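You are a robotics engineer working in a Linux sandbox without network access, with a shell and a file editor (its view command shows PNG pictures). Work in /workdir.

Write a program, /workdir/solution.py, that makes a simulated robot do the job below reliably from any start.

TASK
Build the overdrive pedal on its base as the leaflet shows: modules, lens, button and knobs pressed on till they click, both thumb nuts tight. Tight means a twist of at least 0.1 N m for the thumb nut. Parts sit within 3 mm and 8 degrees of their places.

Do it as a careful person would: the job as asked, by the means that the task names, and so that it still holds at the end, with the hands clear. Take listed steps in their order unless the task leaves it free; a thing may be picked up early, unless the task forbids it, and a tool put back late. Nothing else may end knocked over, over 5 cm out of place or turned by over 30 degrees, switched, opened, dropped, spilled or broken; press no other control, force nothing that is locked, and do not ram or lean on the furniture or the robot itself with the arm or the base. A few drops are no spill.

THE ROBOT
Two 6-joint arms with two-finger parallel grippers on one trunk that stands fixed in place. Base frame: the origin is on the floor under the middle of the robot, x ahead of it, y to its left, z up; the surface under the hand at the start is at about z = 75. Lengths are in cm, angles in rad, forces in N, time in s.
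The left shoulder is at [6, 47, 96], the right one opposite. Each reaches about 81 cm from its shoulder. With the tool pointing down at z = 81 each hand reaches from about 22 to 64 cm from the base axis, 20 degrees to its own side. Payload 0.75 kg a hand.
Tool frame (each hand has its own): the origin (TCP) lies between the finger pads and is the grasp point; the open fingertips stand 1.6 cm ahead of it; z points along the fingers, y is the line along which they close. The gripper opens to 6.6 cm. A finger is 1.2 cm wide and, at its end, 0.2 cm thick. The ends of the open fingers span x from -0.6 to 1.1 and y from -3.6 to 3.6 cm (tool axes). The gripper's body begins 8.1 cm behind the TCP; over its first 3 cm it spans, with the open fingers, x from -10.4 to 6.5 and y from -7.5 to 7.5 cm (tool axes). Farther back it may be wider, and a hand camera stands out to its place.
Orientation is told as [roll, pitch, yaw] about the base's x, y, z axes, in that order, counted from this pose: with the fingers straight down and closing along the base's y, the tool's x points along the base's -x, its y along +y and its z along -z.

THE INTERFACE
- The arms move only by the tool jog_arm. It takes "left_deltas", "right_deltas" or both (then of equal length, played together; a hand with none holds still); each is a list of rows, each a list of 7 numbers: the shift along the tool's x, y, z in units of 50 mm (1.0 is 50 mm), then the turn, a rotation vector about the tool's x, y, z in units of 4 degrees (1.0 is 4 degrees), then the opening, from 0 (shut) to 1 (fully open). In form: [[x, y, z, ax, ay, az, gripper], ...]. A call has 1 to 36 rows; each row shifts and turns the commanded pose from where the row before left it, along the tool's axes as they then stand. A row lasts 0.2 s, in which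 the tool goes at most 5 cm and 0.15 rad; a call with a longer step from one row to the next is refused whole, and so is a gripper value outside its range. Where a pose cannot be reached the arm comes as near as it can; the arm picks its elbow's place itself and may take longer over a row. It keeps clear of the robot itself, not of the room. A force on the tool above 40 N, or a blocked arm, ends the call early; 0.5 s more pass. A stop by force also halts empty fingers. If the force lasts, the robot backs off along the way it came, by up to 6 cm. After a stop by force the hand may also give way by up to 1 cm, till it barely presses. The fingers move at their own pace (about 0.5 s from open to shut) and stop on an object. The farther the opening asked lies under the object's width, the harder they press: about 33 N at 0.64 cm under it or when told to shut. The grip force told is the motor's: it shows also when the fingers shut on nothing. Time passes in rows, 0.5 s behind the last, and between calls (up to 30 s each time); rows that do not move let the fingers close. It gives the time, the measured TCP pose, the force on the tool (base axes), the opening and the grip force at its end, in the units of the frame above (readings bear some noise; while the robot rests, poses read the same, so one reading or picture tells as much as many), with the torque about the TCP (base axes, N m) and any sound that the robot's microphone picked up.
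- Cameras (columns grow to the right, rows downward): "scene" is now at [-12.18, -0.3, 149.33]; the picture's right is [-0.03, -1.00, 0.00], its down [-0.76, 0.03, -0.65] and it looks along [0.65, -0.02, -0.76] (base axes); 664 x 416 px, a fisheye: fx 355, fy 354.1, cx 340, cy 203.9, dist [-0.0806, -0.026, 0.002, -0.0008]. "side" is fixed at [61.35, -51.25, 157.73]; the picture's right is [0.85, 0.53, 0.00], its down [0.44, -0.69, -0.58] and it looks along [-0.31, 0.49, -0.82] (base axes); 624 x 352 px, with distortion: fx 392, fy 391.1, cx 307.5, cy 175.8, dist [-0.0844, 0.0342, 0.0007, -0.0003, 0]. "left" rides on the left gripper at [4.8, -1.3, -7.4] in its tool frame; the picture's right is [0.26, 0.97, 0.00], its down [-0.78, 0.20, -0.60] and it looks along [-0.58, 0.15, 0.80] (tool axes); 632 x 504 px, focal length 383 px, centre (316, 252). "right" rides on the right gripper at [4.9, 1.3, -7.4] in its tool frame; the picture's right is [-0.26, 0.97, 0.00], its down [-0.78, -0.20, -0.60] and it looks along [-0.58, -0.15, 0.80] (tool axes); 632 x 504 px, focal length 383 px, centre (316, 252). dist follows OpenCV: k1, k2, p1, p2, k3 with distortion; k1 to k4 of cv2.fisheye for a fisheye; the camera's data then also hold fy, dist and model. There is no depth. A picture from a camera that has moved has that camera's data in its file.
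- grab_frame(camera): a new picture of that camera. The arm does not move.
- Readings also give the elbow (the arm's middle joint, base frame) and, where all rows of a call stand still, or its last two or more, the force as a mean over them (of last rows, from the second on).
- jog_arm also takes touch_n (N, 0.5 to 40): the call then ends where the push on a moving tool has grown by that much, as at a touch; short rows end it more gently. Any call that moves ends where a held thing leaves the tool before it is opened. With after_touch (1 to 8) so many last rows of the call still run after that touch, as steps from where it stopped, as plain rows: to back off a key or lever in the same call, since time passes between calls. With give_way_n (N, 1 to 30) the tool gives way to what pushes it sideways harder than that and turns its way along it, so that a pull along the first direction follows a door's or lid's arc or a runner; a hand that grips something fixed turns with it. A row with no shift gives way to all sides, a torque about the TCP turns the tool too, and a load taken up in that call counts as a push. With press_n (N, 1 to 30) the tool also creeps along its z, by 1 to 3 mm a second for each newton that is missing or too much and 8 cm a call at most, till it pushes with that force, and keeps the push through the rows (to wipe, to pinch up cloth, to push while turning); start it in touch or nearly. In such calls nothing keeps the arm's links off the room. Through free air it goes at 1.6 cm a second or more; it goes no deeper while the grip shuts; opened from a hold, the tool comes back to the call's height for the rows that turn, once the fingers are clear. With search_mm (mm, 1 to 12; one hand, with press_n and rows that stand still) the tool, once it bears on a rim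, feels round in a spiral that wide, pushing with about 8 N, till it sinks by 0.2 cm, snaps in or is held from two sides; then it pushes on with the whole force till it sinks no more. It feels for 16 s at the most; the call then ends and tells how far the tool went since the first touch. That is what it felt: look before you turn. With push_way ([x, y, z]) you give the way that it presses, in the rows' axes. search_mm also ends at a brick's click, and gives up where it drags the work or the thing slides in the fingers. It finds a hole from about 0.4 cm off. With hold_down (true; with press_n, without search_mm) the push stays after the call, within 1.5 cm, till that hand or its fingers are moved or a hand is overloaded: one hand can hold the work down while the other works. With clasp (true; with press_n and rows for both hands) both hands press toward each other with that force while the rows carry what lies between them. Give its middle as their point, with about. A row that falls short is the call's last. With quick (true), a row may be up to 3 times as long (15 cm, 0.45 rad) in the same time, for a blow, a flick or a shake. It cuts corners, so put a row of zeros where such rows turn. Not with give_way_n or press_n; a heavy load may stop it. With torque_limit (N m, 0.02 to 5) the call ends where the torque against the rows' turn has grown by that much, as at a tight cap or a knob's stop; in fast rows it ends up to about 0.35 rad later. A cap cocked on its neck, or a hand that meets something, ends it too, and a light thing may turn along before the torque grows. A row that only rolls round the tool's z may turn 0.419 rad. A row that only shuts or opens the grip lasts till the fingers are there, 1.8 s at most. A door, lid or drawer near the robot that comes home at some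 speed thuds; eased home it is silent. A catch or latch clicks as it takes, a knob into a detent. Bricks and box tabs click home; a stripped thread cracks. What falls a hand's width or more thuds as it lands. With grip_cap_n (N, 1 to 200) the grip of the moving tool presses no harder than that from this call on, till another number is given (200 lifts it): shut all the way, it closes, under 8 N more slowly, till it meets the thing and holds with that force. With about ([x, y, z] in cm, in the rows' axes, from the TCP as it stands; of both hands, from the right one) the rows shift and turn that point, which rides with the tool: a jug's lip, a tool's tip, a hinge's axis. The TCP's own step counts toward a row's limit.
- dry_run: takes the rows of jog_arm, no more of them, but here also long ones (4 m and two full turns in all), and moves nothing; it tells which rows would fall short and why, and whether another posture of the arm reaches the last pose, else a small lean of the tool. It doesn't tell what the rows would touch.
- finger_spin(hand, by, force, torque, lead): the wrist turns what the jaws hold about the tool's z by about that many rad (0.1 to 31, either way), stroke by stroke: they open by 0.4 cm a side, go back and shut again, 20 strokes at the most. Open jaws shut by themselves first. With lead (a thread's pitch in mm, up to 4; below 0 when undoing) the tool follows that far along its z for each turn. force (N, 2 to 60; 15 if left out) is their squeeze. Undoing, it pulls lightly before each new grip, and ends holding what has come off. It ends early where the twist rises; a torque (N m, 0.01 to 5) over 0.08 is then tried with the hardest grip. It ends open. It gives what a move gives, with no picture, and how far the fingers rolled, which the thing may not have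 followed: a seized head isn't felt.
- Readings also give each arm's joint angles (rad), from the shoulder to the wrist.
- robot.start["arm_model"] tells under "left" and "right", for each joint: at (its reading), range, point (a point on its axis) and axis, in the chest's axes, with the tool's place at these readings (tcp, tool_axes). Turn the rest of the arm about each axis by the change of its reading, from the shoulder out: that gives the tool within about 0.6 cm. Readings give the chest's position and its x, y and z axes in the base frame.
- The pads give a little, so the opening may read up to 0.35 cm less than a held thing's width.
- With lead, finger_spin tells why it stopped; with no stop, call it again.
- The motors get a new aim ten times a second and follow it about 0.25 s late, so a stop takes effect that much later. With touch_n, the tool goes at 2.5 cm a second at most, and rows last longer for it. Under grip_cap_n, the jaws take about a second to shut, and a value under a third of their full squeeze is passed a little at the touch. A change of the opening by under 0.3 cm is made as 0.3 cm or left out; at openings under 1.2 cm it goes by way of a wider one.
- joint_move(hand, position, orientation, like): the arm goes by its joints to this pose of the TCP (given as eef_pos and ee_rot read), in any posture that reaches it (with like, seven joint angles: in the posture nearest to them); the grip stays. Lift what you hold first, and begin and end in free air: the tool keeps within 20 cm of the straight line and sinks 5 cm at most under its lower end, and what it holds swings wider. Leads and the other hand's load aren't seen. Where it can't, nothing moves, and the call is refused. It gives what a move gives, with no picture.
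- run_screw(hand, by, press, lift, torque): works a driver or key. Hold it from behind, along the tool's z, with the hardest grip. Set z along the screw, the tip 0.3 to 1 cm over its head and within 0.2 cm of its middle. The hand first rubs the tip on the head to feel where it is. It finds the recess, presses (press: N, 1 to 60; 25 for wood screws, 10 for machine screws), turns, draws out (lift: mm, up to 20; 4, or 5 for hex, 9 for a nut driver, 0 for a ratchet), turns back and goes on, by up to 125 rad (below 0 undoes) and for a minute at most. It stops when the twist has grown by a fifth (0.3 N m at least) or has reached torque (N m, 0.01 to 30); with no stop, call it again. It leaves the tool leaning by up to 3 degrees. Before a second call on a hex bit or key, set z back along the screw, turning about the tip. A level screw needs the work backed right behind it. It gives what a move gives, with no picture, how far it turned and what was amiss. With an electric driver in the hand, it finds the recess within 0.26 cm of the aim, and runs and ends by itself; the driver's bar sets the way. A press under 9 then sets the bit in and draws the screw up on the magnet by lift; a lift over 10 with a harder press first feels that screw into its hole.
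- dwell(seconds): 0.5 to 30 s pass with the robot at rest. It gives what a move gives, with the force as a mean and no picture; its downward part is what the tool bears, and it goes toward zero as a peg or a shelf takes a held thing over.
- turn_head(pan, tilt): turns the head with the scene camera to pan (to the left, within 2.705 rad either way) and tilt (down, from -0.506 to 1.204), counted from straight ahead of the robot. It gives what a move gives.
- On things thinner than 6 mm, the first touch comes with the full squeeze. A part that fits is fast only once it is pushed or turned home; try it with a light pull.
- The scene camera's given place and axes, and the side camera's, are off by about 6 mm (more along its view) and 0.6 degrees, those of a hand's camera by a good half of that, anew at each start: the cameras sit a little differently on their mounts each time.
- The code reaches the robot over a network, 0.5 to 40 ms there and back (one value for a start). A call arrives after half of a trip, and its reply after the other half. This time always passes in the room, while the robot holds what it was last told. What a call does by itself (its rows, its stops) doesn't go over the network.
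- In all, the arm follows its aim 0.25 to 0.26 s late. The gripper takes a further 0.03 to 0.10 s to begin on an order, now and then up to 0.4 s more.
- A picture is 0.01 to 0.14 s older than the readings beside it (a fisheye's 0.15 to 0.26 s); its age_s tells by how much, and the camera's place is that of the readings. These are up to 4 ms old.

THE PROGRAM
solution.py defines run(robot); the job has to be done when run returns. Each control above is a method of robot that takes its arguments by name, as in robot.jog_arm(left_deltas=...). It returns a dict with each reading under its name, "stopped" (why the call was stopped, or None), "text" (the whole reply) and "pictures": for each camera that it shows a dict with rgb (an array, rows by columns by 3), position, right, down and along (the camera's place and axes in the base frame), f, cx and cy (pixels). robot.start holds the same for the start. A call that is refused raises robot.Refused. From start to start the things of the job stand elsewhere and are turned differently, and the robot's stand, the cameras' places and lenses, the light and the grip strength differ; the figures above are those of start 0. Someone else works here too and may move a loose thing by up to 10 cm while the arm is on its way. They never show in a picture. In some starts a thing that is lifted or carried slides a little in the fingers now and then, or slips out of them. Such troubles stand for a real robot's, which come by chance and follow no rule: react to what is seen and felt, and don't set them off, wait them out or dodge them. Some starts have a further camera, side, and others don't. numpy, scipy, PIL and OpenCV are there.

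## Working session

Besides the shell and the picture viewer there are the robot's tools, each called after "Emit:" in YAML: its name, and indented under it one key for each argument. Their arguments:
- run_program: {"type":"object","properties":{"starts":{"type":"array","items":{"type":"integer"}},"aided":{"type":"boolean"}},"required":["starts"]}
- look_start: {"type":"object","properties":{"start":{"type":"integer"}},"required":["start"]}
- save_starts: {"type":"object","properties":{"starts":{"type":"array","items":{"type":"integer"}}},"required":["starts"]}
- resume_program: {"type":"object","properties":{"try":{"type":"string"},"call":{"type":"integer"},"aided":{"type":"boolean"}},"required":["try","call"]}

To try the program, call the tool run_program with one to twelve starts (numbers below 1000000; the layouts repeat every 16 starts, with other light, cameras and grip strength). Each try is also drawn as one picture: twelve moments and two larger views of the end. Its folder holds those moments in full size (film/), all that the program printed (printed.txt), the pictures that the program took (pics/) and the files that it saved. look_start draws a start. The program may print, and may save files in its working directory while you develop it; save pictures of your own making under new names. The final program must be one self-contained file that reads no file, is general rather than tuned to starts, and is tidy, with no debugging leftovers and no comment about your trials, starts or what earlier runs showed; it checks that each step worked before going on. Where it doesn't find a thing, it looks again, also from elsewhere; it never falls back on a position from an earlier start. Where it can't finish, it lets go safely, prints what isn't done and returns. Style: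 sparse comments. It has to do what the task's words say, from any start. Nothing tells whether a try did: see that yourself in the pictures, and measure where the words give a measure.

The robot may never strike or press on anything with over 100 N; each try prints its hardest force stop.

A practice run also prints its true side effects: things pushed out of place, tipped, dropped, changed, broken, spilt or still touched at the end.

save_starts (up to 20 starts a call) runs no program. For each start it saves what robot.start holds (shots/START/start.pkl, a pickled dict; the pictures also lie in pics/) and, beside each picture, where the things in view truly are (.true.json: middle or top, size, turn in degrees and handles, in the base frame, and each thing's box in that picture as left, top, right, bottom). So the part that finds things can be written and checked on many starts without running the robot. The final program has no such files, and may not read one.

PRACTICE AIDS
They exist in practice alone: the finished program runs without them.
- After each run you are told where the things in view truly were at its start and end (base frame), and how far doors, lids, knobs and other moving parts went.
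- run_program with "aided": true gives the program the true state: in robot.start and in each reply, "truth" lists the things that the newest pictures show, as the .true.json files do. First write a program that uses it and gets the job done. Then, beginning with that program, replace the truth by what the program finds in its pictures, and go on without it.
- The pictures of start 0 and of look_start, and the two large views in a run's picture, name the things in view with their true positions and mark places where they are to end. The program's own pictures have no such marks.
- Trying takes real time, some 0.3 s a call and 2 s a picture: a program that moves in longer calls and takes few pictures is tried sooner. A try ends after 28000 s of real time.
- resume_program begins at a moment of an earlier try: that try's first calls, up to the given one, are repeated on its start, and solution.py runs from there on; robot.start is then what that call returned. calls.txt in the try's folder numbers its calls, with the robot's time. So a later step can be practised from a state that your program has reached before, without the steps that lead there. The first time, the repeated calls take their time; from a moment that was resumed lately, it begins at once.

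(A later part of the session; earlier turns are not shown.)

```bash
cd /workdir; sed -n 112,145p dev/src/b_parts.py; cat dev/src/e_bench.py
```

```text
    "knob": Shape("cream").lathe(0, 0, [(1.11, -0.9), (1.11, -0.66)], 0.05)
    .lathe(0, 0, [(0.845, -0.66), (0.845, 0.75), (0.735, 0.88)]).hole(0, 0, -0.9, 0.3, -1),
    **{paint + " module": Shape(paint).box((-0.6, 0.6), (-1, 1), (-0.7, 0.7), 0.08) for paint in SOCKETS},
}


class Kind:
    """A sort of part: the turns that leave it the same, the ways it can lie, and where the fingers may take it."""

    def __init__(self, name, count, grips, rim=0.22, spins=1, flips=False):
        self.name, self.count, self.shape, self.round = name, count, SHAPES[name].pack(), spins > 2
        self.grips, self.rim, self.flips = grips, rim, flips
        self.paint, self.size = PAINTS[self.shape.paints[0]], self.shape.high.max(0) - self.shape.low.min(0)
        self.big, self.foot = self.size[0] > 10, self.shape.low[:, 2].min()
        self.same = [turn(Z * 2 * np.pi * i / spins) @ turn(X * np.pi * flip) for flip in range(1 + flips) for i in range(spins)]
        self.rests, corners = [], np.vstack(self.shape.corners)
        for R in [np.eye(4)] + [turn(v * np.pi / 2) for v in (Y, X, 2 * X, -X, -Y) if not self.big]:
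            R = max((turn(np.cross(Z, R[:3, 2]) * a * DEG) @ R for a in range(-12, 13, 2)), key=lambda R: apply(R, corners)[:, 2].min())
            if all(norm(R[2, :3] - (other @ S)[2, :3]) > 0.1 for other, _ in self.rests for S in self.same):
                period = 2 * np.pi / sum((R @ S @ inv(R))[2, 2] > 0.99 for S in self.same)
                self.rests.append((shift(0, 0, -apply(R, corners)[:, 2].min()) @ R, period))
        self.oriented = Kind(name, count, grips, rim, spins) if flips else self


def grips(width, z=0.0, x=0.0, ways=1, frame=np.eye(4), cost=0.0):
    """Frames whose origin the fingers aim at and whose y they close along, with the part's width there."""
    return [(shift(x, 0, z) @ frame @ turn(Z * 2 * np.pi * i / ways), width, cost) for i in range(ways)]


ACROSS, ON_END = turn(Z * np.pi / 2), turn(X * np.pi / 2)
KINDS = {kind.name: kind for kind in [
    Kind("cover", 1, sum((grips(5.8, 2.6, x, 2, cost=abs(x) / 2) for x in (0, -2, 2)), [])),
    Kind("board", 1, grips(0.6, 2.0, POTS[2], 24), rim=1.15),
    Kind("battery", 1, sum((grips(2.6, 0.2, x - 0.15, 2, cost=2 * abs(x)) for x in (0, -1.2, 1.2)), [])


# ---------------------------------------------------------------- the bench: what stands where, and moving among it

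class Thing:
    def __init__(self, kind, pose, shape=None):
        self.kind, self.pose, self.shape = kind, pose, (shape or SHAPES[kind]).pack()
        self.sort, self.step = KINDS.get(kind), None

    @property
    def centre(self):
        return apply(self.pose, self.shape.middle)

    def holds(self, point, margin):
        return self.shape.distance(apply(inv(self.pose), point[None]), 1) < margin


def apart(a, A, b, B, limit):
    """The distance between two posed shapes, if under limit."""
    a.pack(), b.pack()
    if norm(apply(A, a.middle) - apply(B, b.middle)) > a.radius + b.radius + max(limit, 0):
        return limit
    T = inv(B) @ A
    return a.distance(apply(inv(T), b.points), b.distance(apply(T, a.points), limit))


class Bench:
    def __init__(self, robot):
        self.robot = robot
        self.arms = [Arm(robot, "left"), Arm(robot, "right")]
        self.base, self.calibration, self.things = None, None, []
        self.mat, self.wall = None, np.inf
        self.trying, self.failed = None, []     # the hand pose being worked toward, and those that led to trouble

    def other(self, arm):
        return self.arms[arm is self.arms[0]]

    def level(self, height):
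        return (self.base.pose[2, 3] if self.base else 77) + height

    def room(self, arm, T, width, load=(), skip=(), limit=1.5):
        """The least gap between the hand at T, with its load, and what is on the bench."""
        pieces = arm.pieces(T, width) + [(shape, T @ hold) for shape, hold in load]
        other = self.other(arm)
        things = [(t.shape, t.pose) for t in self.things if t.pose is not None and t not in skip and t not in (arm.held, other.held)
                  and norm(t.centre - T[:3, 3]) < t.shape.radius + 26]
        for shape, pose in pieces:
            corners = apply(pose, np.vstack(shape.corners))
            limit = min(limit, corners[:, 2].min() - self.level(TABLE if self.mat else MAT), self.wall - corners[:, 0].max())
            for obstacle, place in things:
                limit = apart(shape, pose, obstacle, place, limit)
            if limit < -0.2:
                return limit
        return limit

    def between(self, arm, T, width, load=()):
        """What is left of the gap that an arm at T should keep from the other arm."""
        other = self.other(arm)
        there = other.tool()
        if norm(there[:3, 3] - T[:3, 3]) > 50:
            return 2
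        theirs, bones, mine = other.pieces(there, other.width), other.bones(other.q), arm.bones(arm.rough_joints(T))
        if other.held:
            theirs.append((other.held.shape, there @ other.hold))
        gaps = [norm(mine[:, None] - bones, axis=2).min() - 12, theirs[0][0].distance(apply(inv(there), mine), 10) - 8]
        for shape, pose in arm.pieces(T, width) + [(shape, T @ hold) for shape, hold in load]:
            gaps += [shape.distance(apply(inv(pose), bones), 10) - 8] + [apart(shape, pose, b, B, 5) - 3 for b, B in theirs]
        return min(gaps)

    def raised(self, arm, T, height):
        """The pose lifted to a height, and drawn in toward the shoulder as far as the reach asks."""
        T = shift(0, 0, max(0, height - T[2, 3])) @ T
        inward = unit((arm.shoulder - T[:3, 3]) * (1, 1, 0))
        for _ in range(20):
            if arm.stretch(T) > 59.2:
                T = shift(*inward * 0.5) @ T
        return T

    def route(self, arm, T, width, margin=1.0):
        """Joint angles that lead to T with room all the way, or None."""
        load = [(arm.held.shape, arm.hold)] if arm.held else []
        here, goal = arm.tool(), arm.joints(T)
        ends = [(P[:3, 3], self.room(arm, P, width, load) - 0.1) for P in (here, T)]
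        least = min(self.between(arm, here, width, load) - 0.3, 0)
        if self.between(arm, T, width, load) < 0:
            return None

        def free(path):
            for a, b in zip([arm.q] + path, path):
                n = int(norm((b - a) * (55, 50, 35, 20, 20, 12)) / 1.5) + 1
                for t in np.random.default_rng(0).permutation(n):
                    P = arm.tool(a + (b - a) * (t + 0.5) / n)
                    need = min(margin, *(room + 0.12 * norm(P[:3, 3] - p) for p, room in ends))
                    if self.room(arm, P, width, load, limit=1.0) < need or self.between(arm, P, width, load) < least:
                        return False
            return True

        if free([goal]):
            return [goal]
        low = max(min(here[2, 3], T[2, 3]), self.level(3))
        for back, rise in itertools.product((0, 7, 14), (1.5, 4, 7, 10, 14, 19)):
            first, last = (self.raised(arm, P, low + rise) for P in (here, T))
            way = [nudge(here, gap(here, first) * min(2 / rise, 0.5)), first] + [shift(-back, arm.side * back / 2, 0) @ P for P in (first, last) if back]
            way += [last, nudge(T, gap(T, last) * min(2 / rise, 0.5))]
            path = [arm.joints(P) for P in way] + [goal]
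            if free(path):
                return path
        return None

    def travel(self, arm, T, opening=None):
        opening = arm.opening if opening is None else opening
        width = arm.width if arm.held else max(opening, arm.width)
        path = self.route(arm, T, width)
        if path is None and self.park(self.other(arm)):
            path = self.route(arm, T, width)
        path = path or self.route(arm, T, width, 0.4) or self.route(arm, T, width, 0.1)
        if path is None:
            raise Trouble(f"no free way for the {arm.name} arm")
        arm.opening = opening
        if norm(arm.tool()[:3, 3] - T[:3, 3]) > 6:
            arm.trim, arm.anchored = np.eye(4), False
            path[-1] = arm.joints(T)
        if arm.follow(path, 2.5 if arm.held else 3.5):
            raise Trouble(f"the {arm.name} arm was stopped on its way")

    def park(self, arm):
        """Takes an arm out of the other's way; tells whether it moved."""
        T = shift(31, arm.side * 40, self.level(20)) @ hand_pose(-arm.side * 0.3)
        if norm(arm.tool()[:3, 3] - T[:3, 3]) < 3:
            return False
        path = self.route(arm, T, arm.width) or self.route(arm, T, arm.width, 0.3)
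        if path:
            arm.follow(path)
        return bool(path)

    def viewpoint(self, arm, target, distance, orientation, ray=17 * DEG):
        """The tool's pose that puts the target in the clear part of the picture."""
        eye = arm.mount[:3, 3]
        spot = eye + distance * unit(np.array([-np.tan(ray), -eye[1] / distance, 1]))
        return shift(*target) @ orientation @ shift(*-spot)

    def look(self, arm, picture=None):
        picture = picture or self.robot.grab_frame(camera=arm.name)["pictures"][arm.name]
        tool, other = arm.tool(), self.other(arm)
        back = inv(tool @ arm.mount)
        screens = [(shape, back @ T, 0.1 if self.calibration else 0.5) for shape, T in arm.pieces(tool, arm.width)[1:]]
        screens += [(shape, back @ T, 0.25) for shape, T in other.pieces(other.tool(), other.width)]
        centre = np.array([picture["cx"], picture["cy"]]) - 0.5
        return View(picture["rgb"], picture["f"], centre, tool @ arm.mount, screens, arm.balance)

    # -- calibration

    def find_base(self):
        """Looks over the bench till one of the hands sees the base plate."""
        spots = [(x, y, yaw) for yaw in (0, 0.7) for x, y in ((33, 8), (33, 22), (42, 10), (26, 5))]
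        for (x, y, yaw), arm in itertools.product(spots, self.arms):
            self.park(self.other(arm))
            self.travel(arm, shift(x, arm.side * y, self.level(24)) @ hand_pose(-arm.side * yaw), 6.6)
            view = self.look(arm)
            tint = mat_tint(view.rgb)
            view.balance = view.balance if tint is None else tint
            guesses = []
            for centre, area in view.blobs("blue", 40):
                p = view.on_plane(centre, self.level(-0.7))
                if 0.3 < area / (2 * view.f / norm(p - view.pose[:3, 3])) ** 2 < 2:
                    guesses += [view.scan(BASE, shift(*p) @ turn(Z * a) @ shift(-SWITCH, 0, 0), 8)
                                for a in np.arange(0, 360, 5) * DEG]
            if guesses:
                T = max(guesses, key=lambda guess: guess[0])[1]
                fit = Fit([(view, BASE)], lambda d: [inv(view.pose) @ nudge(T, d)], [1.5] * 3 + [0.06] * 3, (10, 6, 4, 3))
                if fit.support[0] > 0.6 and fit.seen[0] > 100:
                    self.base = Thing("base", T, BASE)
                    self.things.append(self.base)
                    self.wall = T[0, 3] + 13
                    return arm
        raise Trouble("the base plate was not found")

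    def fit_mount(self, arm, shots):
        """Finds where the camera sits on the gripper, from the fingers' edges in (view, opening) pairs."""
        bare = [(View(v.rgb, v.f, v.centre, None, [], arm.balance), w) for v, w in shots]
        terms = [(view, FINGERS[s]) for view, _ in bare for s in (1, -1)]
        sigma = np.array([0.25, 0.25, 0.35, 0.007, 0.007, 0.007])

        def place(x):
            back = inv(arm.mount @ twist(x))
            return [back @ shift(0, s * w / 2, 0) for _, w in bare for s in (1, -1)]

        traces = [Trace(view, shape, T) for (view, shape), T in zip(terms, place(np.zeros(6)))]
        shades = [np.log(trace.view.map("smooth").mean(2) + 10) for trace in traces]

        def contrast(x, d):
            total = 0
            for trace, shade, T in zip(traces, shades, place(x)):
                uv, n = trace.view.pixel(apply(T, trace.points[trace.rim])), trace.normal[trace.rim] * d
                total += np.minimum(np.diff(sample(shade, np.stack([uv - n, uv + n])), axis=0), 0.6).sum()
            return total

        x = np.zeros(6)
        for d in (14, 8, 4, 2):
            best = contrast(x, d)
            for _, step in itertools.product(range(4), np.vstack([np.eye(6)[:3], -np.eye(6)[:3]]) * d * 0.012):
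                while (score := contrast(x + step, d)) > best:
                    x, best = x + step, score
        fit = Fit(terms, place, sigma, (5, 3, 3), x)
        if np.mean(fit.support) < 0.5:
            raise Trouble(f"the {arm.name} fingers were not made out")
        arm.mount = arm.mount @ twist(fit.x)
        return fit

    def in_way(self, view, but):
        """The parts that may hide others in a view."""
        back = inv(view.pose)
        return [(t.shape, back @ t.pose, 0.05) for t in self.things if t not in but and t.sort and t.pose is not None]

    def leads(self, view, doubt):
        """The likeliest ways in which a view may be off, in units of the doubt, when that is large."""
        small, corners, leads = view.cut((0, 0), view.size, 2), BASE.points[::len(BASE.points) // 12], []
        pedal = inv(view.pose) @ self.base.pose
        for x in np.random.default_rng(0).normal(size=(30, 6)):
            for radius in (60, 6):
                _, score, _, spot = cv2.minMaxLoc(small.match(BASE, self.base.pose @ twist(doubt @ x), radius))
                J = slope(lambda y: small.pixel(apply(pedal @ twist(doubt @ y), corners)).ravel(), x)[1] / 3
                x = x + np.linalg.solve(J.T @ J + np.eye(6), J.T @ np.tile(np.subtract(spot, radius) / 3, len(corners)) - x)
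            leads.append((score - 0.003 * x @ x, x))
        return [x for _, x in sorted(leads, key=lambda lead: -lead[0])[:6]]

    def anchor(self, arm, view, learn=True):
        """Corrects a view's pose, and the arm's, by what is fixed to the pedal; the calibration learns from it."""
        fixed = self.fixed()
        doubt = np.linalg.cholesky(self.calibration.doubt(arm))
        pedal = inv(view.pose) @ self.base.pose
        blur = norm(doubt[:3], axis=1).max() * view.f / norm(pedal[:3, 3])
        inner = [inv(self.base.pose) @ t.pose for t in fixed]

        def attempt(x):
            return Fit([(view, t.shape) for t in fixed], lambda y: [pedal @ twist(doubt @ y) @ T for T in inner],
                       np.ones(6), (10, 6, 4, 3) if blur > 4 else (8, 4, 3), x, lambda v: self.in_way(v, fixed))

        fit, unsure = attempt(None), blur > 4 and len(fixed) == 1
        if unsure and fit.merit < 0.78 and sum(fit.seen) > 60:
            fit = max([fit] + [attempt(x) for x in self.leads(view, doubt)], key=lambda fit: fit.merit)
            fit = max(fit, attempt(fit.x), key=lambda fit: fit.merit)
        self.last = fit
        if sum(fit.seen) < 60 or fit.merit < (0.62 if unsure else 0.5):
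            return False
        seen = pedal @ twist(doubt @ fit.x)
        if learn:
            self.calibration.add(arm, seen, inv(doubt).T @ fit.info @ inv(doubt))
            move = self.calibration.pedal() @ inv(self.base.pose)
            for thing in self.things:
                thing.pose = None if thing.pose is None else move @ thing.pose
        view.pose, view.doubt = self.base.pose @ inv(seen), 0.05
        self.trim(arm, view.pose)
        return True

    def trim(self, arm, camera):
        arm.trim, arm.anchored = camera @ inv(arm.tool(errors=arm.errors) @ arm.mount), True
        arm.read(arm.reply)

    def fixed(self):
        """What is fitted to the pedal and serves as a landmark."""
        return [t for t in self.things if t is self.base or t.step and (t.sort.big or t.step.z >= COVER_TOP)]

    def calibrate(self):
        first = self.find_base()
        self.calibration, views = Calibration(self.arms, self.base.pose), []
        for arm in (first, self.other(first)):
            self.park(self.other(arm))
            shots = []
            for opening in (2.4, 4.2, 6.6):
                self.travel(arm, shift(31 + opening / 2, arm.side * 20, self.level(17)) @ hand_pose(0, -0.2), opening)
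                arm.grip(opening)
                shots.append((self.look(arm), arm.width))
            tints_seen = [t for t in (mat_tint(view.rgb) for view, _ in shots) if t is not None]
            arm.balance = np.median(tints_seen, axis=0) if tints_seen else arm.balance
            self.last = self.fit_mount(arm, shots)
            log('mount', arm.name, self.last.x, np.round(self.last.support, 2), arm.balance)
            taken = []
            for yaw, pitch, distance, along in ((0, 10, 31, 0), (45, 20, 24, 0), (90, 5, 22, 2), (130, 0, 26, 0), (60, 40, 17, -3),
                                                (20, 30, 19, 3), (0, 0, 16, 5), (-45, 0, 24, 2), (-90, 0, 20, 3), (75, 15, 15, 5),
                                                (30, -15, 27, 0)):
                target = self.base.pose[:3, 3] + Y * arm.side * along
                view = self.glance(arm, target, distance, hand_pose(-arm.side * yaw * DEG, pitch * DEG))
                taken += [(view, inv(self.base.pose) @ view.pose)] if view and view.anchored else []
            if len(taken) < 6:
                raise Trouble(f"the {arm.name} camera could not be calibrated")
            views += taken
        for view, pose in views:
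            view.pose = self.base.pose @ pose
        return [view for view, _ in views]

    def glance(self, arm, target, distance, orientation, ray=25 * DEG):
        """A view of the target from about this way, or None."""
        outward = unit((target - arm.shoulder) * (1, 1, 0))
        for tilt, more in itertools.product(np.arange(0, 50, 5) * DEG, (0, 3)):
            T = self.viewpoint(arm, target, distance + more, turn(np.cross(outward, Z) * tilt) @ orientation, ray)
            if arm.reaches(T, 57.5) and self.room(arm, T, 6.6, limit=3) >= 2:
                self.travel(arm, T, 6.6)
                view, arm.anchored = self.look(arm), False
                before = view.pose
                view.anchored = self.anchor(arm, view)
                view.maps.clear()
                log('glance', arm.name, view.anchored, round(tilt / DEG), np.round(self.last.support, 2), np.round(self.last.seen), untwist(inv(inv(before) @ self.base.pose) @ inv(view.pose) @ self.base.pose) * np.repeat((10, 1 / DEG), 3))
                return view
        return None
```

```bash
cd /workdir; cat dev/src/g_plan.py dev/src/h_work.py
```

```text
# ---------------------------------------------------------------- choosing grips

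PITCHES = np.arange(-180, 180, 7.5) * DEG


class Stop:
    """A pose at which a part is taken or left, and the grips (arm, place on the part, pitch) that can hold it there."""

    def __init__(self, bench, thing, pose, rise, seated=False, toll=0.0):
        self.bench, self.thing, self.pose, self.rise, self.seated, self.toll = bench, thing, pose, rise, seated, toll
        kind = self.kind = thing.sort
        floor = apply(pose, np.vstack(kind.shape.corners))[:, 2].min() + (kind.rim if kind.big or bench.on_pedal(pose) else 0.22)
        self.ways, self.depths, self.known = {}, {}, {}
        variants = pose @ np.array(kind.same)
        for (g, (_, _, extra)), p in itertools.product(enumerate(kind.grips), range(len(PITCHES))):
            T = variants @ self.hand(g, p, 0)
            fit = (abs(T[:, 2, 1]) < 0.2) & (T[:, 2, 2] < -0.54)
            if not fit.any():
                continue
            tips = apply(T[fit.argmax()], np.array([[PAD - 0.5, 0, TIP], [PAD + 0.5, 0, TIP]]))
            most = min(0.65, (tips[:, 2].min() - floor) / -T[fit.argmax(), 2, 2])
            least = max(0.1 - 0.45 / (abs(np.tan(PITCHES[p])) + 1e-6), -0.2) if kind.round else -0.2
            for arm in bench.arms if most >= least else ():
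                wrist = arm.wrist(T)
                stretch = np.maximum(norm(wrist, axis=1), norm(wrist + Z * rise, axis=1))
                facing = -(unit(T[:, :2, 0]) * unit(wrist[:, :2])).sum(1)
                cost = ((np.arccos(np.clip(-T[:, 2, 2], -1, 1)) / ((20 if seated else 45) * DEG)) ** 2 + extra * (0.5 + seated)
                        + 0.3 * (1 - facing) ** 2 + 0.3 * np.maximum(stretch - 57, 0) ** 2 + 2 * max(0.3 - most, 0))
                good = np.flatnonzero(fit & (stretch < 58.9))
                if len(good):
                    self.ways[arm, g, p] = [(cost[i], variants[i]) for i in good[np.argsort(cost[good])]]
                    self.depths[arm, g, p] = most, least

    def hand(self, g, p, depth):
        """The tool's pose in the part's frame, with the fingertips this far past the grip's middle."""
        return self.kind.grips[g][0] @ turn(Y * (np.pi - PITCHES[p])) @ shift(-PAD, 0, depth - TIP)

    def best(self, grip):
        """The cost, the part's pose, the fingers' opening and their depth for the best hand pose with this grip."""
        if grip not in self.known:
            most, least = self.depths[grip]
            self.known[grip] = self.search(grip, most, 0) or self.search(grip, least, 3) or (np.inf,)
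        return self.known[grip]

    def search(self, grip, depth, toll):
        arm, width, hand, found = grip[0], self.kind.grips[grip[1]][1], self.hand(*grip[1:], depth), None
        if self.kind.big and apart(PALMS[arm.side], hand, self.kind.shape, np.eye(4), 1) < 0.5:
            return None
        skip = [self.thing] + [t for t in self.bench.things if t.kind == "low clutter" and (self.kind.big or t.holds(self.pose[:3, 3], 0))]
        for cost, pose in self.ways[grip]:
            T = pose @ hand
            cost += toll + 2 * sum(other is arm and norm(gap(P, T) * (1, 1, 1, 8, 8, 8)) < 3 for other, P in self.bench.failed)
            if found and cost >= found[0] or not all(arm.reaches(shift(0, 0, up) @ T, 59.2, 0.15) for up in (0, self.rise)):
                continue
            for spare, tight in [(0.3, 0)] if self.seated else [(0.6, 0), (0.3, 0.5)]:
                opening, room = min(width + 2 * spare, 6.6), 1.0
                for height in (0, 0.55, self.rise / 2 + 0.3, self.rise):
                    if room >= 0.1:
                        free = self.bench.room(arm, shift(0, 0, height) @ T, opening, skip=skip, limit=room)
                        room = room if height == 0 and free >= 0.1 else free
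                total = cost + tight + 4 * max(0.7 - room, 0) ** 2
                if room >= 0.1 and not (found and found[0] <= total):
                    found = total, pose, opening, depth
                if room > 0.4:
                    break
        return found


class Move:
    """Taking a part at one stop and leaving it at another."""

    def __init__(self, start, end, grip, cost):
        self.thing, self.arm, self.width = start.thing, grip[0], start.kind.grips[grip[1]][1]
        self.cost, self.seated, self.rise = cost, end.seated, start.rise
        _, self.source, self.opening, first = start.best(grip)
        _, self.target, self.release, second = end.best(grip)
        self.hold = inv(start.hand(*grip[1:], min(first, second)))


def first_move(start, ends, stages=()):
    """The first move of the cheapest way to one of the ends, with changes of grip at the stages; or None."""
    stops = [start, *ends, *stages]
    keys = list({grip: None for stop in stops for grip in stop.ways})
    costs = np.array([[stop.ways[grip][0][0] if grip in stop.ways else np.inf for grip in keys] for stop in stops])
    tolls, rows = np.array([[stop.toll] for stop in stops]), np.arange(len(stops))[:, None]
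    while keys:
        # leave[n][s, k]: the least cost still to come when grip k leaves the part at stop s, with up to n more moves
        leave, take = [np.where((rows > 0) & (rows <= len(ends)), costs + tolls, np.inf)], []
        for _ in range(3 * bool(stages)):
            take.append(costs + leave[-1].min(0))
            leave.append(np.where(rows > len(ends), costs + tolls + take[-1].min(1, keepdims=True), leave[0]))
        take.append(costs + leave[-1].min(0))
        total, s, path = take[-1][0].min(), 0, []
        if total > 40:
            break
        for n in reversed(range(len(take))):
            if not 0 < s <= len(ends):
                k = take[n][s].argmin()
                path += [(s, k), (s := leave[n][:, k].argmin(), k)]
        dearer = 0
        for s, k in path:
            if dearer < np.inf:
                cost = stops[s].best(keys[k])[0]
                dearer, costs[s, k] = dearer + cost - costs[s, k], cost
        if dearer < (0.3 if stages else 1e-6):
            return Move(start, stops[path[1][0]], keys[path[0][1]], total)
    return None


class Planner(Finder):
    def clearings(self, thing, near):
        """Spots with free room round them, level with a point; those next to it come first."""
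        radius, spots = thing.shape.radius, []
        on_mat = near[2] > self.level(MAT - 0.1)
        others = [t for t in self.things if t is not thing and t.pose is not None and not (on_mat and t is self.mat)]
        ring = (radius + 0.8) * np.array([X, Y, -X, -Y])
        for x, y in itertools.product(np.arange(-2.5, 12, 1.0), np.arange(-21, 21.1, 1.5)) if on_mat else itertools.product((-1, 1), range(-9, 10, 3)):
            p = near + (x, y, 0)
            if (abs(self.surface(p + ring) - p[2]) < 0.1).all():
                free = min(t.shape.distance(apply(inv(t.pose), p + [(0, 0, 0.2), (0, 0, 1.2)]), 7) for t in others) - radius
                if free > 1:
                    spots.append((np.hypot(x, y) + 3 * max(3 - free, 0), p))
        chosen = []
        for _, p in sorted(spots, key=lambda spot: spot[0]):
            if all(norm(p - other) > 4 for other in chosen):
                chosen.append(p)
        return chosen

    def stages(self, thing, rests):
        """Stops at which a part may be set down to be taken anew."""
        kind, stops = thing.sort, []
        for back, y, floor, count in ((7, 0, MAT, 3), (7, -19, MAT, 2), (7, 19, MAT, 2), (15, 0, TABLE, 2)):
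            near = np.array([self.base.pose[0, 3] - back, y, self.level(floor)])
            for spot, (rest, period) in itertools.product(self.clearings(thing, near)[:count], rests):
                toll = 3 + 1.5 * (floor == TABLE) + 2 * (kind.round and rest[2, 2] ** 2 < 0.5) + 0.15 * max(norm(spot - self.base.centre) - 18, 0)
                stops += [Stop(self, thing, shift(*spot) @ turn(Z * yaw) @ rest, 1.5, toll=toll) for yaw in np.arange(0, period - 0.01, np.pi / 6)]
        return stops

    def plan(self, thing, goal, rise):
        """The next move toward a part's place: straight there, to where it can be taken better, or of what is in its way."""
        start = Stop(self, thing, thing.pose, max(rise, 2) if norm(thing.pose[:2, 3] - goal[:2, 3]) < 1 else 2.5)
        ends, stages = [Stop(self, thing, goal, rise, True)], []
        move = first_move(start, ends)
        for rests, fair in ((thing.sort.rests[:1], 5), (thing.sort.rests[1:], 12)):
            if rests and not (move and move.cost < fair + 99 * thing.sort.big):
                stages += self.stages(thing, rests)
                move = first_move(start, ends, stages)
        near = [(apart(t.shape, t.pose, thing.shape, thing.pose, 6), t) for t in self.things
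                if t.sort and t is not thing and t.pose is not None and not t.step]
        for distance, other in sorted(near, key=lambda pair: pair[0]):
            if move is None and distance < 6:
                spots = [stop for stop in self.stages(other, other.sort.rests) if norm(stop.pose[:3, 3] - thing.centre) > 6 + thing.shape.radius]
                move = first_move(Stop(self, other, other.pose, 2.5), spots)
        if move is None:
            raise Trouble(f"no grip reaches the {thing.kind}")
        return move


# ---------------------------------------------------------------- taking parts and setting them down

class Step:
    """A part's place: x along the pedal, the height of its underside, and the top of what it fits on."""

    def __init__(self, kind, x, z, top, carrier="base", over=None, halt=0.0):
        self.kind, self.x, self.z, self.carrier, self.halt = kind, x, z, carrier, halt
        self.entry, self.rise = top - z, (over or top) - z + 1.2
        self.clicks = carrier != "base"


STEPS = [*(Step("long spacer", x, 0, POST_TOP) for x in POSTS),
         Step("battery", 0, 0, 0.54),
         Step("board", 0, BOARD_Z, POST_TOP),
         *(Step(paint + " module", x, BOARD_Z + 0.16, BOARD_Z + 0.46, "board", halt=0.1) for paint, x in SOCKETS.items()),
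         *(Step("short spacer", x, BOARD_Z + 0.16, POST_TOP) for x in POSTS),
         Step("cover", 0, 0, 1.6, over=BOARD_Z + 3.78),
         *(Step("nut", x, COVER_TOP, POST_TOP, halt=0.5) for x in POSTS),
         Step("button", SWITCH, BOARD_Z + 3.0, BOARD_Z + 3.78, "board", halt=0.1),
         Step("lens", LAMP, COVER_TOP, 4.57, "cover", halt=0.1),
         *(Step("knob", x, COVER_TOP + 0.14, BOARD_Z + 3.37, "board", halt=0.15) for x in POTS)]


class Worker(Planner):
    def place_of(self, step):
        return self.base.pose @ shift(step.x, 0, step.z - KINDS[step.kind].foot)

    def sight(self, arm, thing):
        """Measures a lying part anew, from close by."""
        kind, view = thing.sort, self.look(arm)
        self.anchor(arm, view, False)
        cut = view.around(thing.centre, kind.shape.radius + 1)
        cut.doubt = 0.06
        _, pose = slide([cut], kind.shape, thing.pose, 0.5)
        upright = kind.round and abs(pose[2, 2]) > 0.9
        pose, score = self.refit(kind.shape, pose, [cut], [0.3, 0.3, 0.03, 0.005, 0.005, 1e-4 if upright else 0.1], thing=thing)
        log('  sight', thing.kind, score, gap(thing.pose, pose) * np.repeat((10, 1 / DEG), 3), view.doubt)
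        if score < 0.5:
            raise Lost(thing)
        thing.pose = pose

    def regauge(self, arm, views):
        """Searches widely for a part that has slid in the fingers."""
        thing, tool = arm.held, arm.tool()
        pad, guesses = apply(tool, np.array([PAD, 0, TIP - 0.4])), []
        cuts = [view.around(thing.centre, thing.shape.radius + 2) for view in views]
        for angle in np.arange(-5, 6) * min(0.1, 0.4 / thing.shape.radius):
            pose = shift(*pad) @ turn(tool[:3, 1] * angle) @ shift(*-pad) @ thing.pose
            score, pose = slide(cuts, thing.shape, pose, 0.9, tool[:3, [0, 2]].T, 0.1)
            guesses.append((score - 0.1 * abs(angle), pose))
        score, pose = max(guesses, key=lambda guess: guess[0])
        log('  REGAUGE', thing.kind, score, gap(arm.hold, inv(tool) @ pose) * np.repeat((10, 1 / DEG), 3), where(thing))
        if score > max(0.35, slide(cuts, thing.shape, thing.pose, 0.07, tool[:3, [0, 2]].T)[0] + 0.06):
            thing.pose, arm.hold = pose, inv(tool) @ pose

    def gauge(self, arm, view, slack=1.0):
        """Measures how the part sits in the fingers."""
        thing, back = arm.held, inv(arm.mount)
        cut = view.around(thing.centre, thing.shape.radius + 2)
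        for again in (False, True):
            sigma = np.array([0.12, 0.03, 0.08, 0.008, 0.02, 0.008]) * (2 if again else slack)
            fit = Fit([(cut, thing.shape)], lambda x: [back @ nudge(arm.hold, x)], sigma, (8, 4, 3))
            log('  gauge', thing.kind, fit.support[0], fit.seen[0], fit.x * np.repeat((10, 1 / DEG), 3), 'width', arm.width)
            if fit.support[0] > (0.42 if again else 0.5):
                arm.hold = nudge(arm.hold, fit.x)
                thing.pose = arm.tool() @ arm.hold
                return
            if fit.seen[0] > 12 and not again:
                self.regauge(arm, [view])

    def take(self, move):
        arm, thing, hand = move.arm, move.thing, inv(move.hold)
        thing.pose, self.trying = move.source, (arm, move.source @ hand)
        self.park(self.other(arm))
        self.travel(arm, shift(0, 0, max(move.rise, 3)) @ thing.pose @ hand, move.opening)
        for height in (1.4, 0):
            self.sight(arm, thing)
            arm.line(shift(0, 0, height) @ thing.pose @ hand, 1.0)
        arm.settle(thing.pose @ hand)
        log('  at grip', gap(arm.tool(), thing.pose @ hand) * np.repeat((10, 1 / DEG), 3))
        arm.grip(0)
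        log('  gripped', arm.width, move.width, arm.reply[arm.name + '_grasp_force'], gap(arm.tool(), thing.pose @ hand) * np.repeat((10, 1 / DEG), 3))
        if not -0.35 < arm.width - move.width < 0.2:
            self.let_go(arm, move.opening, move.rise)
            raise Trouble(f"the {thing.kind} was not caught")
        arm.held, arm.hold, arm.clasp = thing, inv(arm.tool()) @ thing.pose, arm.width
        arm.hold[1, 3] = move.hold[1, 3]
        move.source = thing.pose
        arm.line(shift(0, 0, move.rise - 0.5) @ arm.tool(), 0.7)
        self.gauge(arm, self.look(arm))

    def let_go(self, arm, opening, rise):
        arm.held = None
        arm.grip(opening)
        arm.line(shift(0, 0, rise) @ arm.tool(), 1.0)

    def set_down(self, arm, pose, opening):
        self.trying = arm, pose @ inv(arm.hold)
        self.travel(arm, shift(0, 0, 1.5) @ pose @ inv(arm.hold))
        view = self.look(arm)
        self.anchor(arm, view, False)
        self.gauge(arm, view, 0.5)
        T = shift(0, 0, -0.05) @ pose @ inv(arm.hold)
        arm.line(T, 0.4)
        arm.settle(T, 0.08, 2)
        log('  set down', gap(arm.tool(), T) * np.repeat((10, 1 / DEG), 3))
        arm.held.pose = shift(*arm.held.pose[:2, 3] - pose[:2, 3], 0) @ pose
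        self.let_go(arm, opening, 3)

    def fetch(self, step):
        """Takes a part of the step's kind in such a way that it can be brought to its place."""
        thing = min((t for t in self.things if t.kind == step.kind and not t.step),
                    key=lambda t: np.inf if t.pose is None else norm(t.centre - self.place_of(step)[:3, 3]))
        if thing.pose is None:
            self.seek(thing)
        for _ in range(7):
            move = self.move = self.plan(thing, self.place_of(step), step.rise)
            log('move', move.thing.kind, move.arm.name, 'final' if move.seated else 'stage', move.cost, describe(move), where(move.thing))
            self.take(move)
            if move.seated:
                return move
            self.set_down(move.arm, move.target, move.release)
        raise Trouble(f"the {thing.kind} could not be taken the right way")
```

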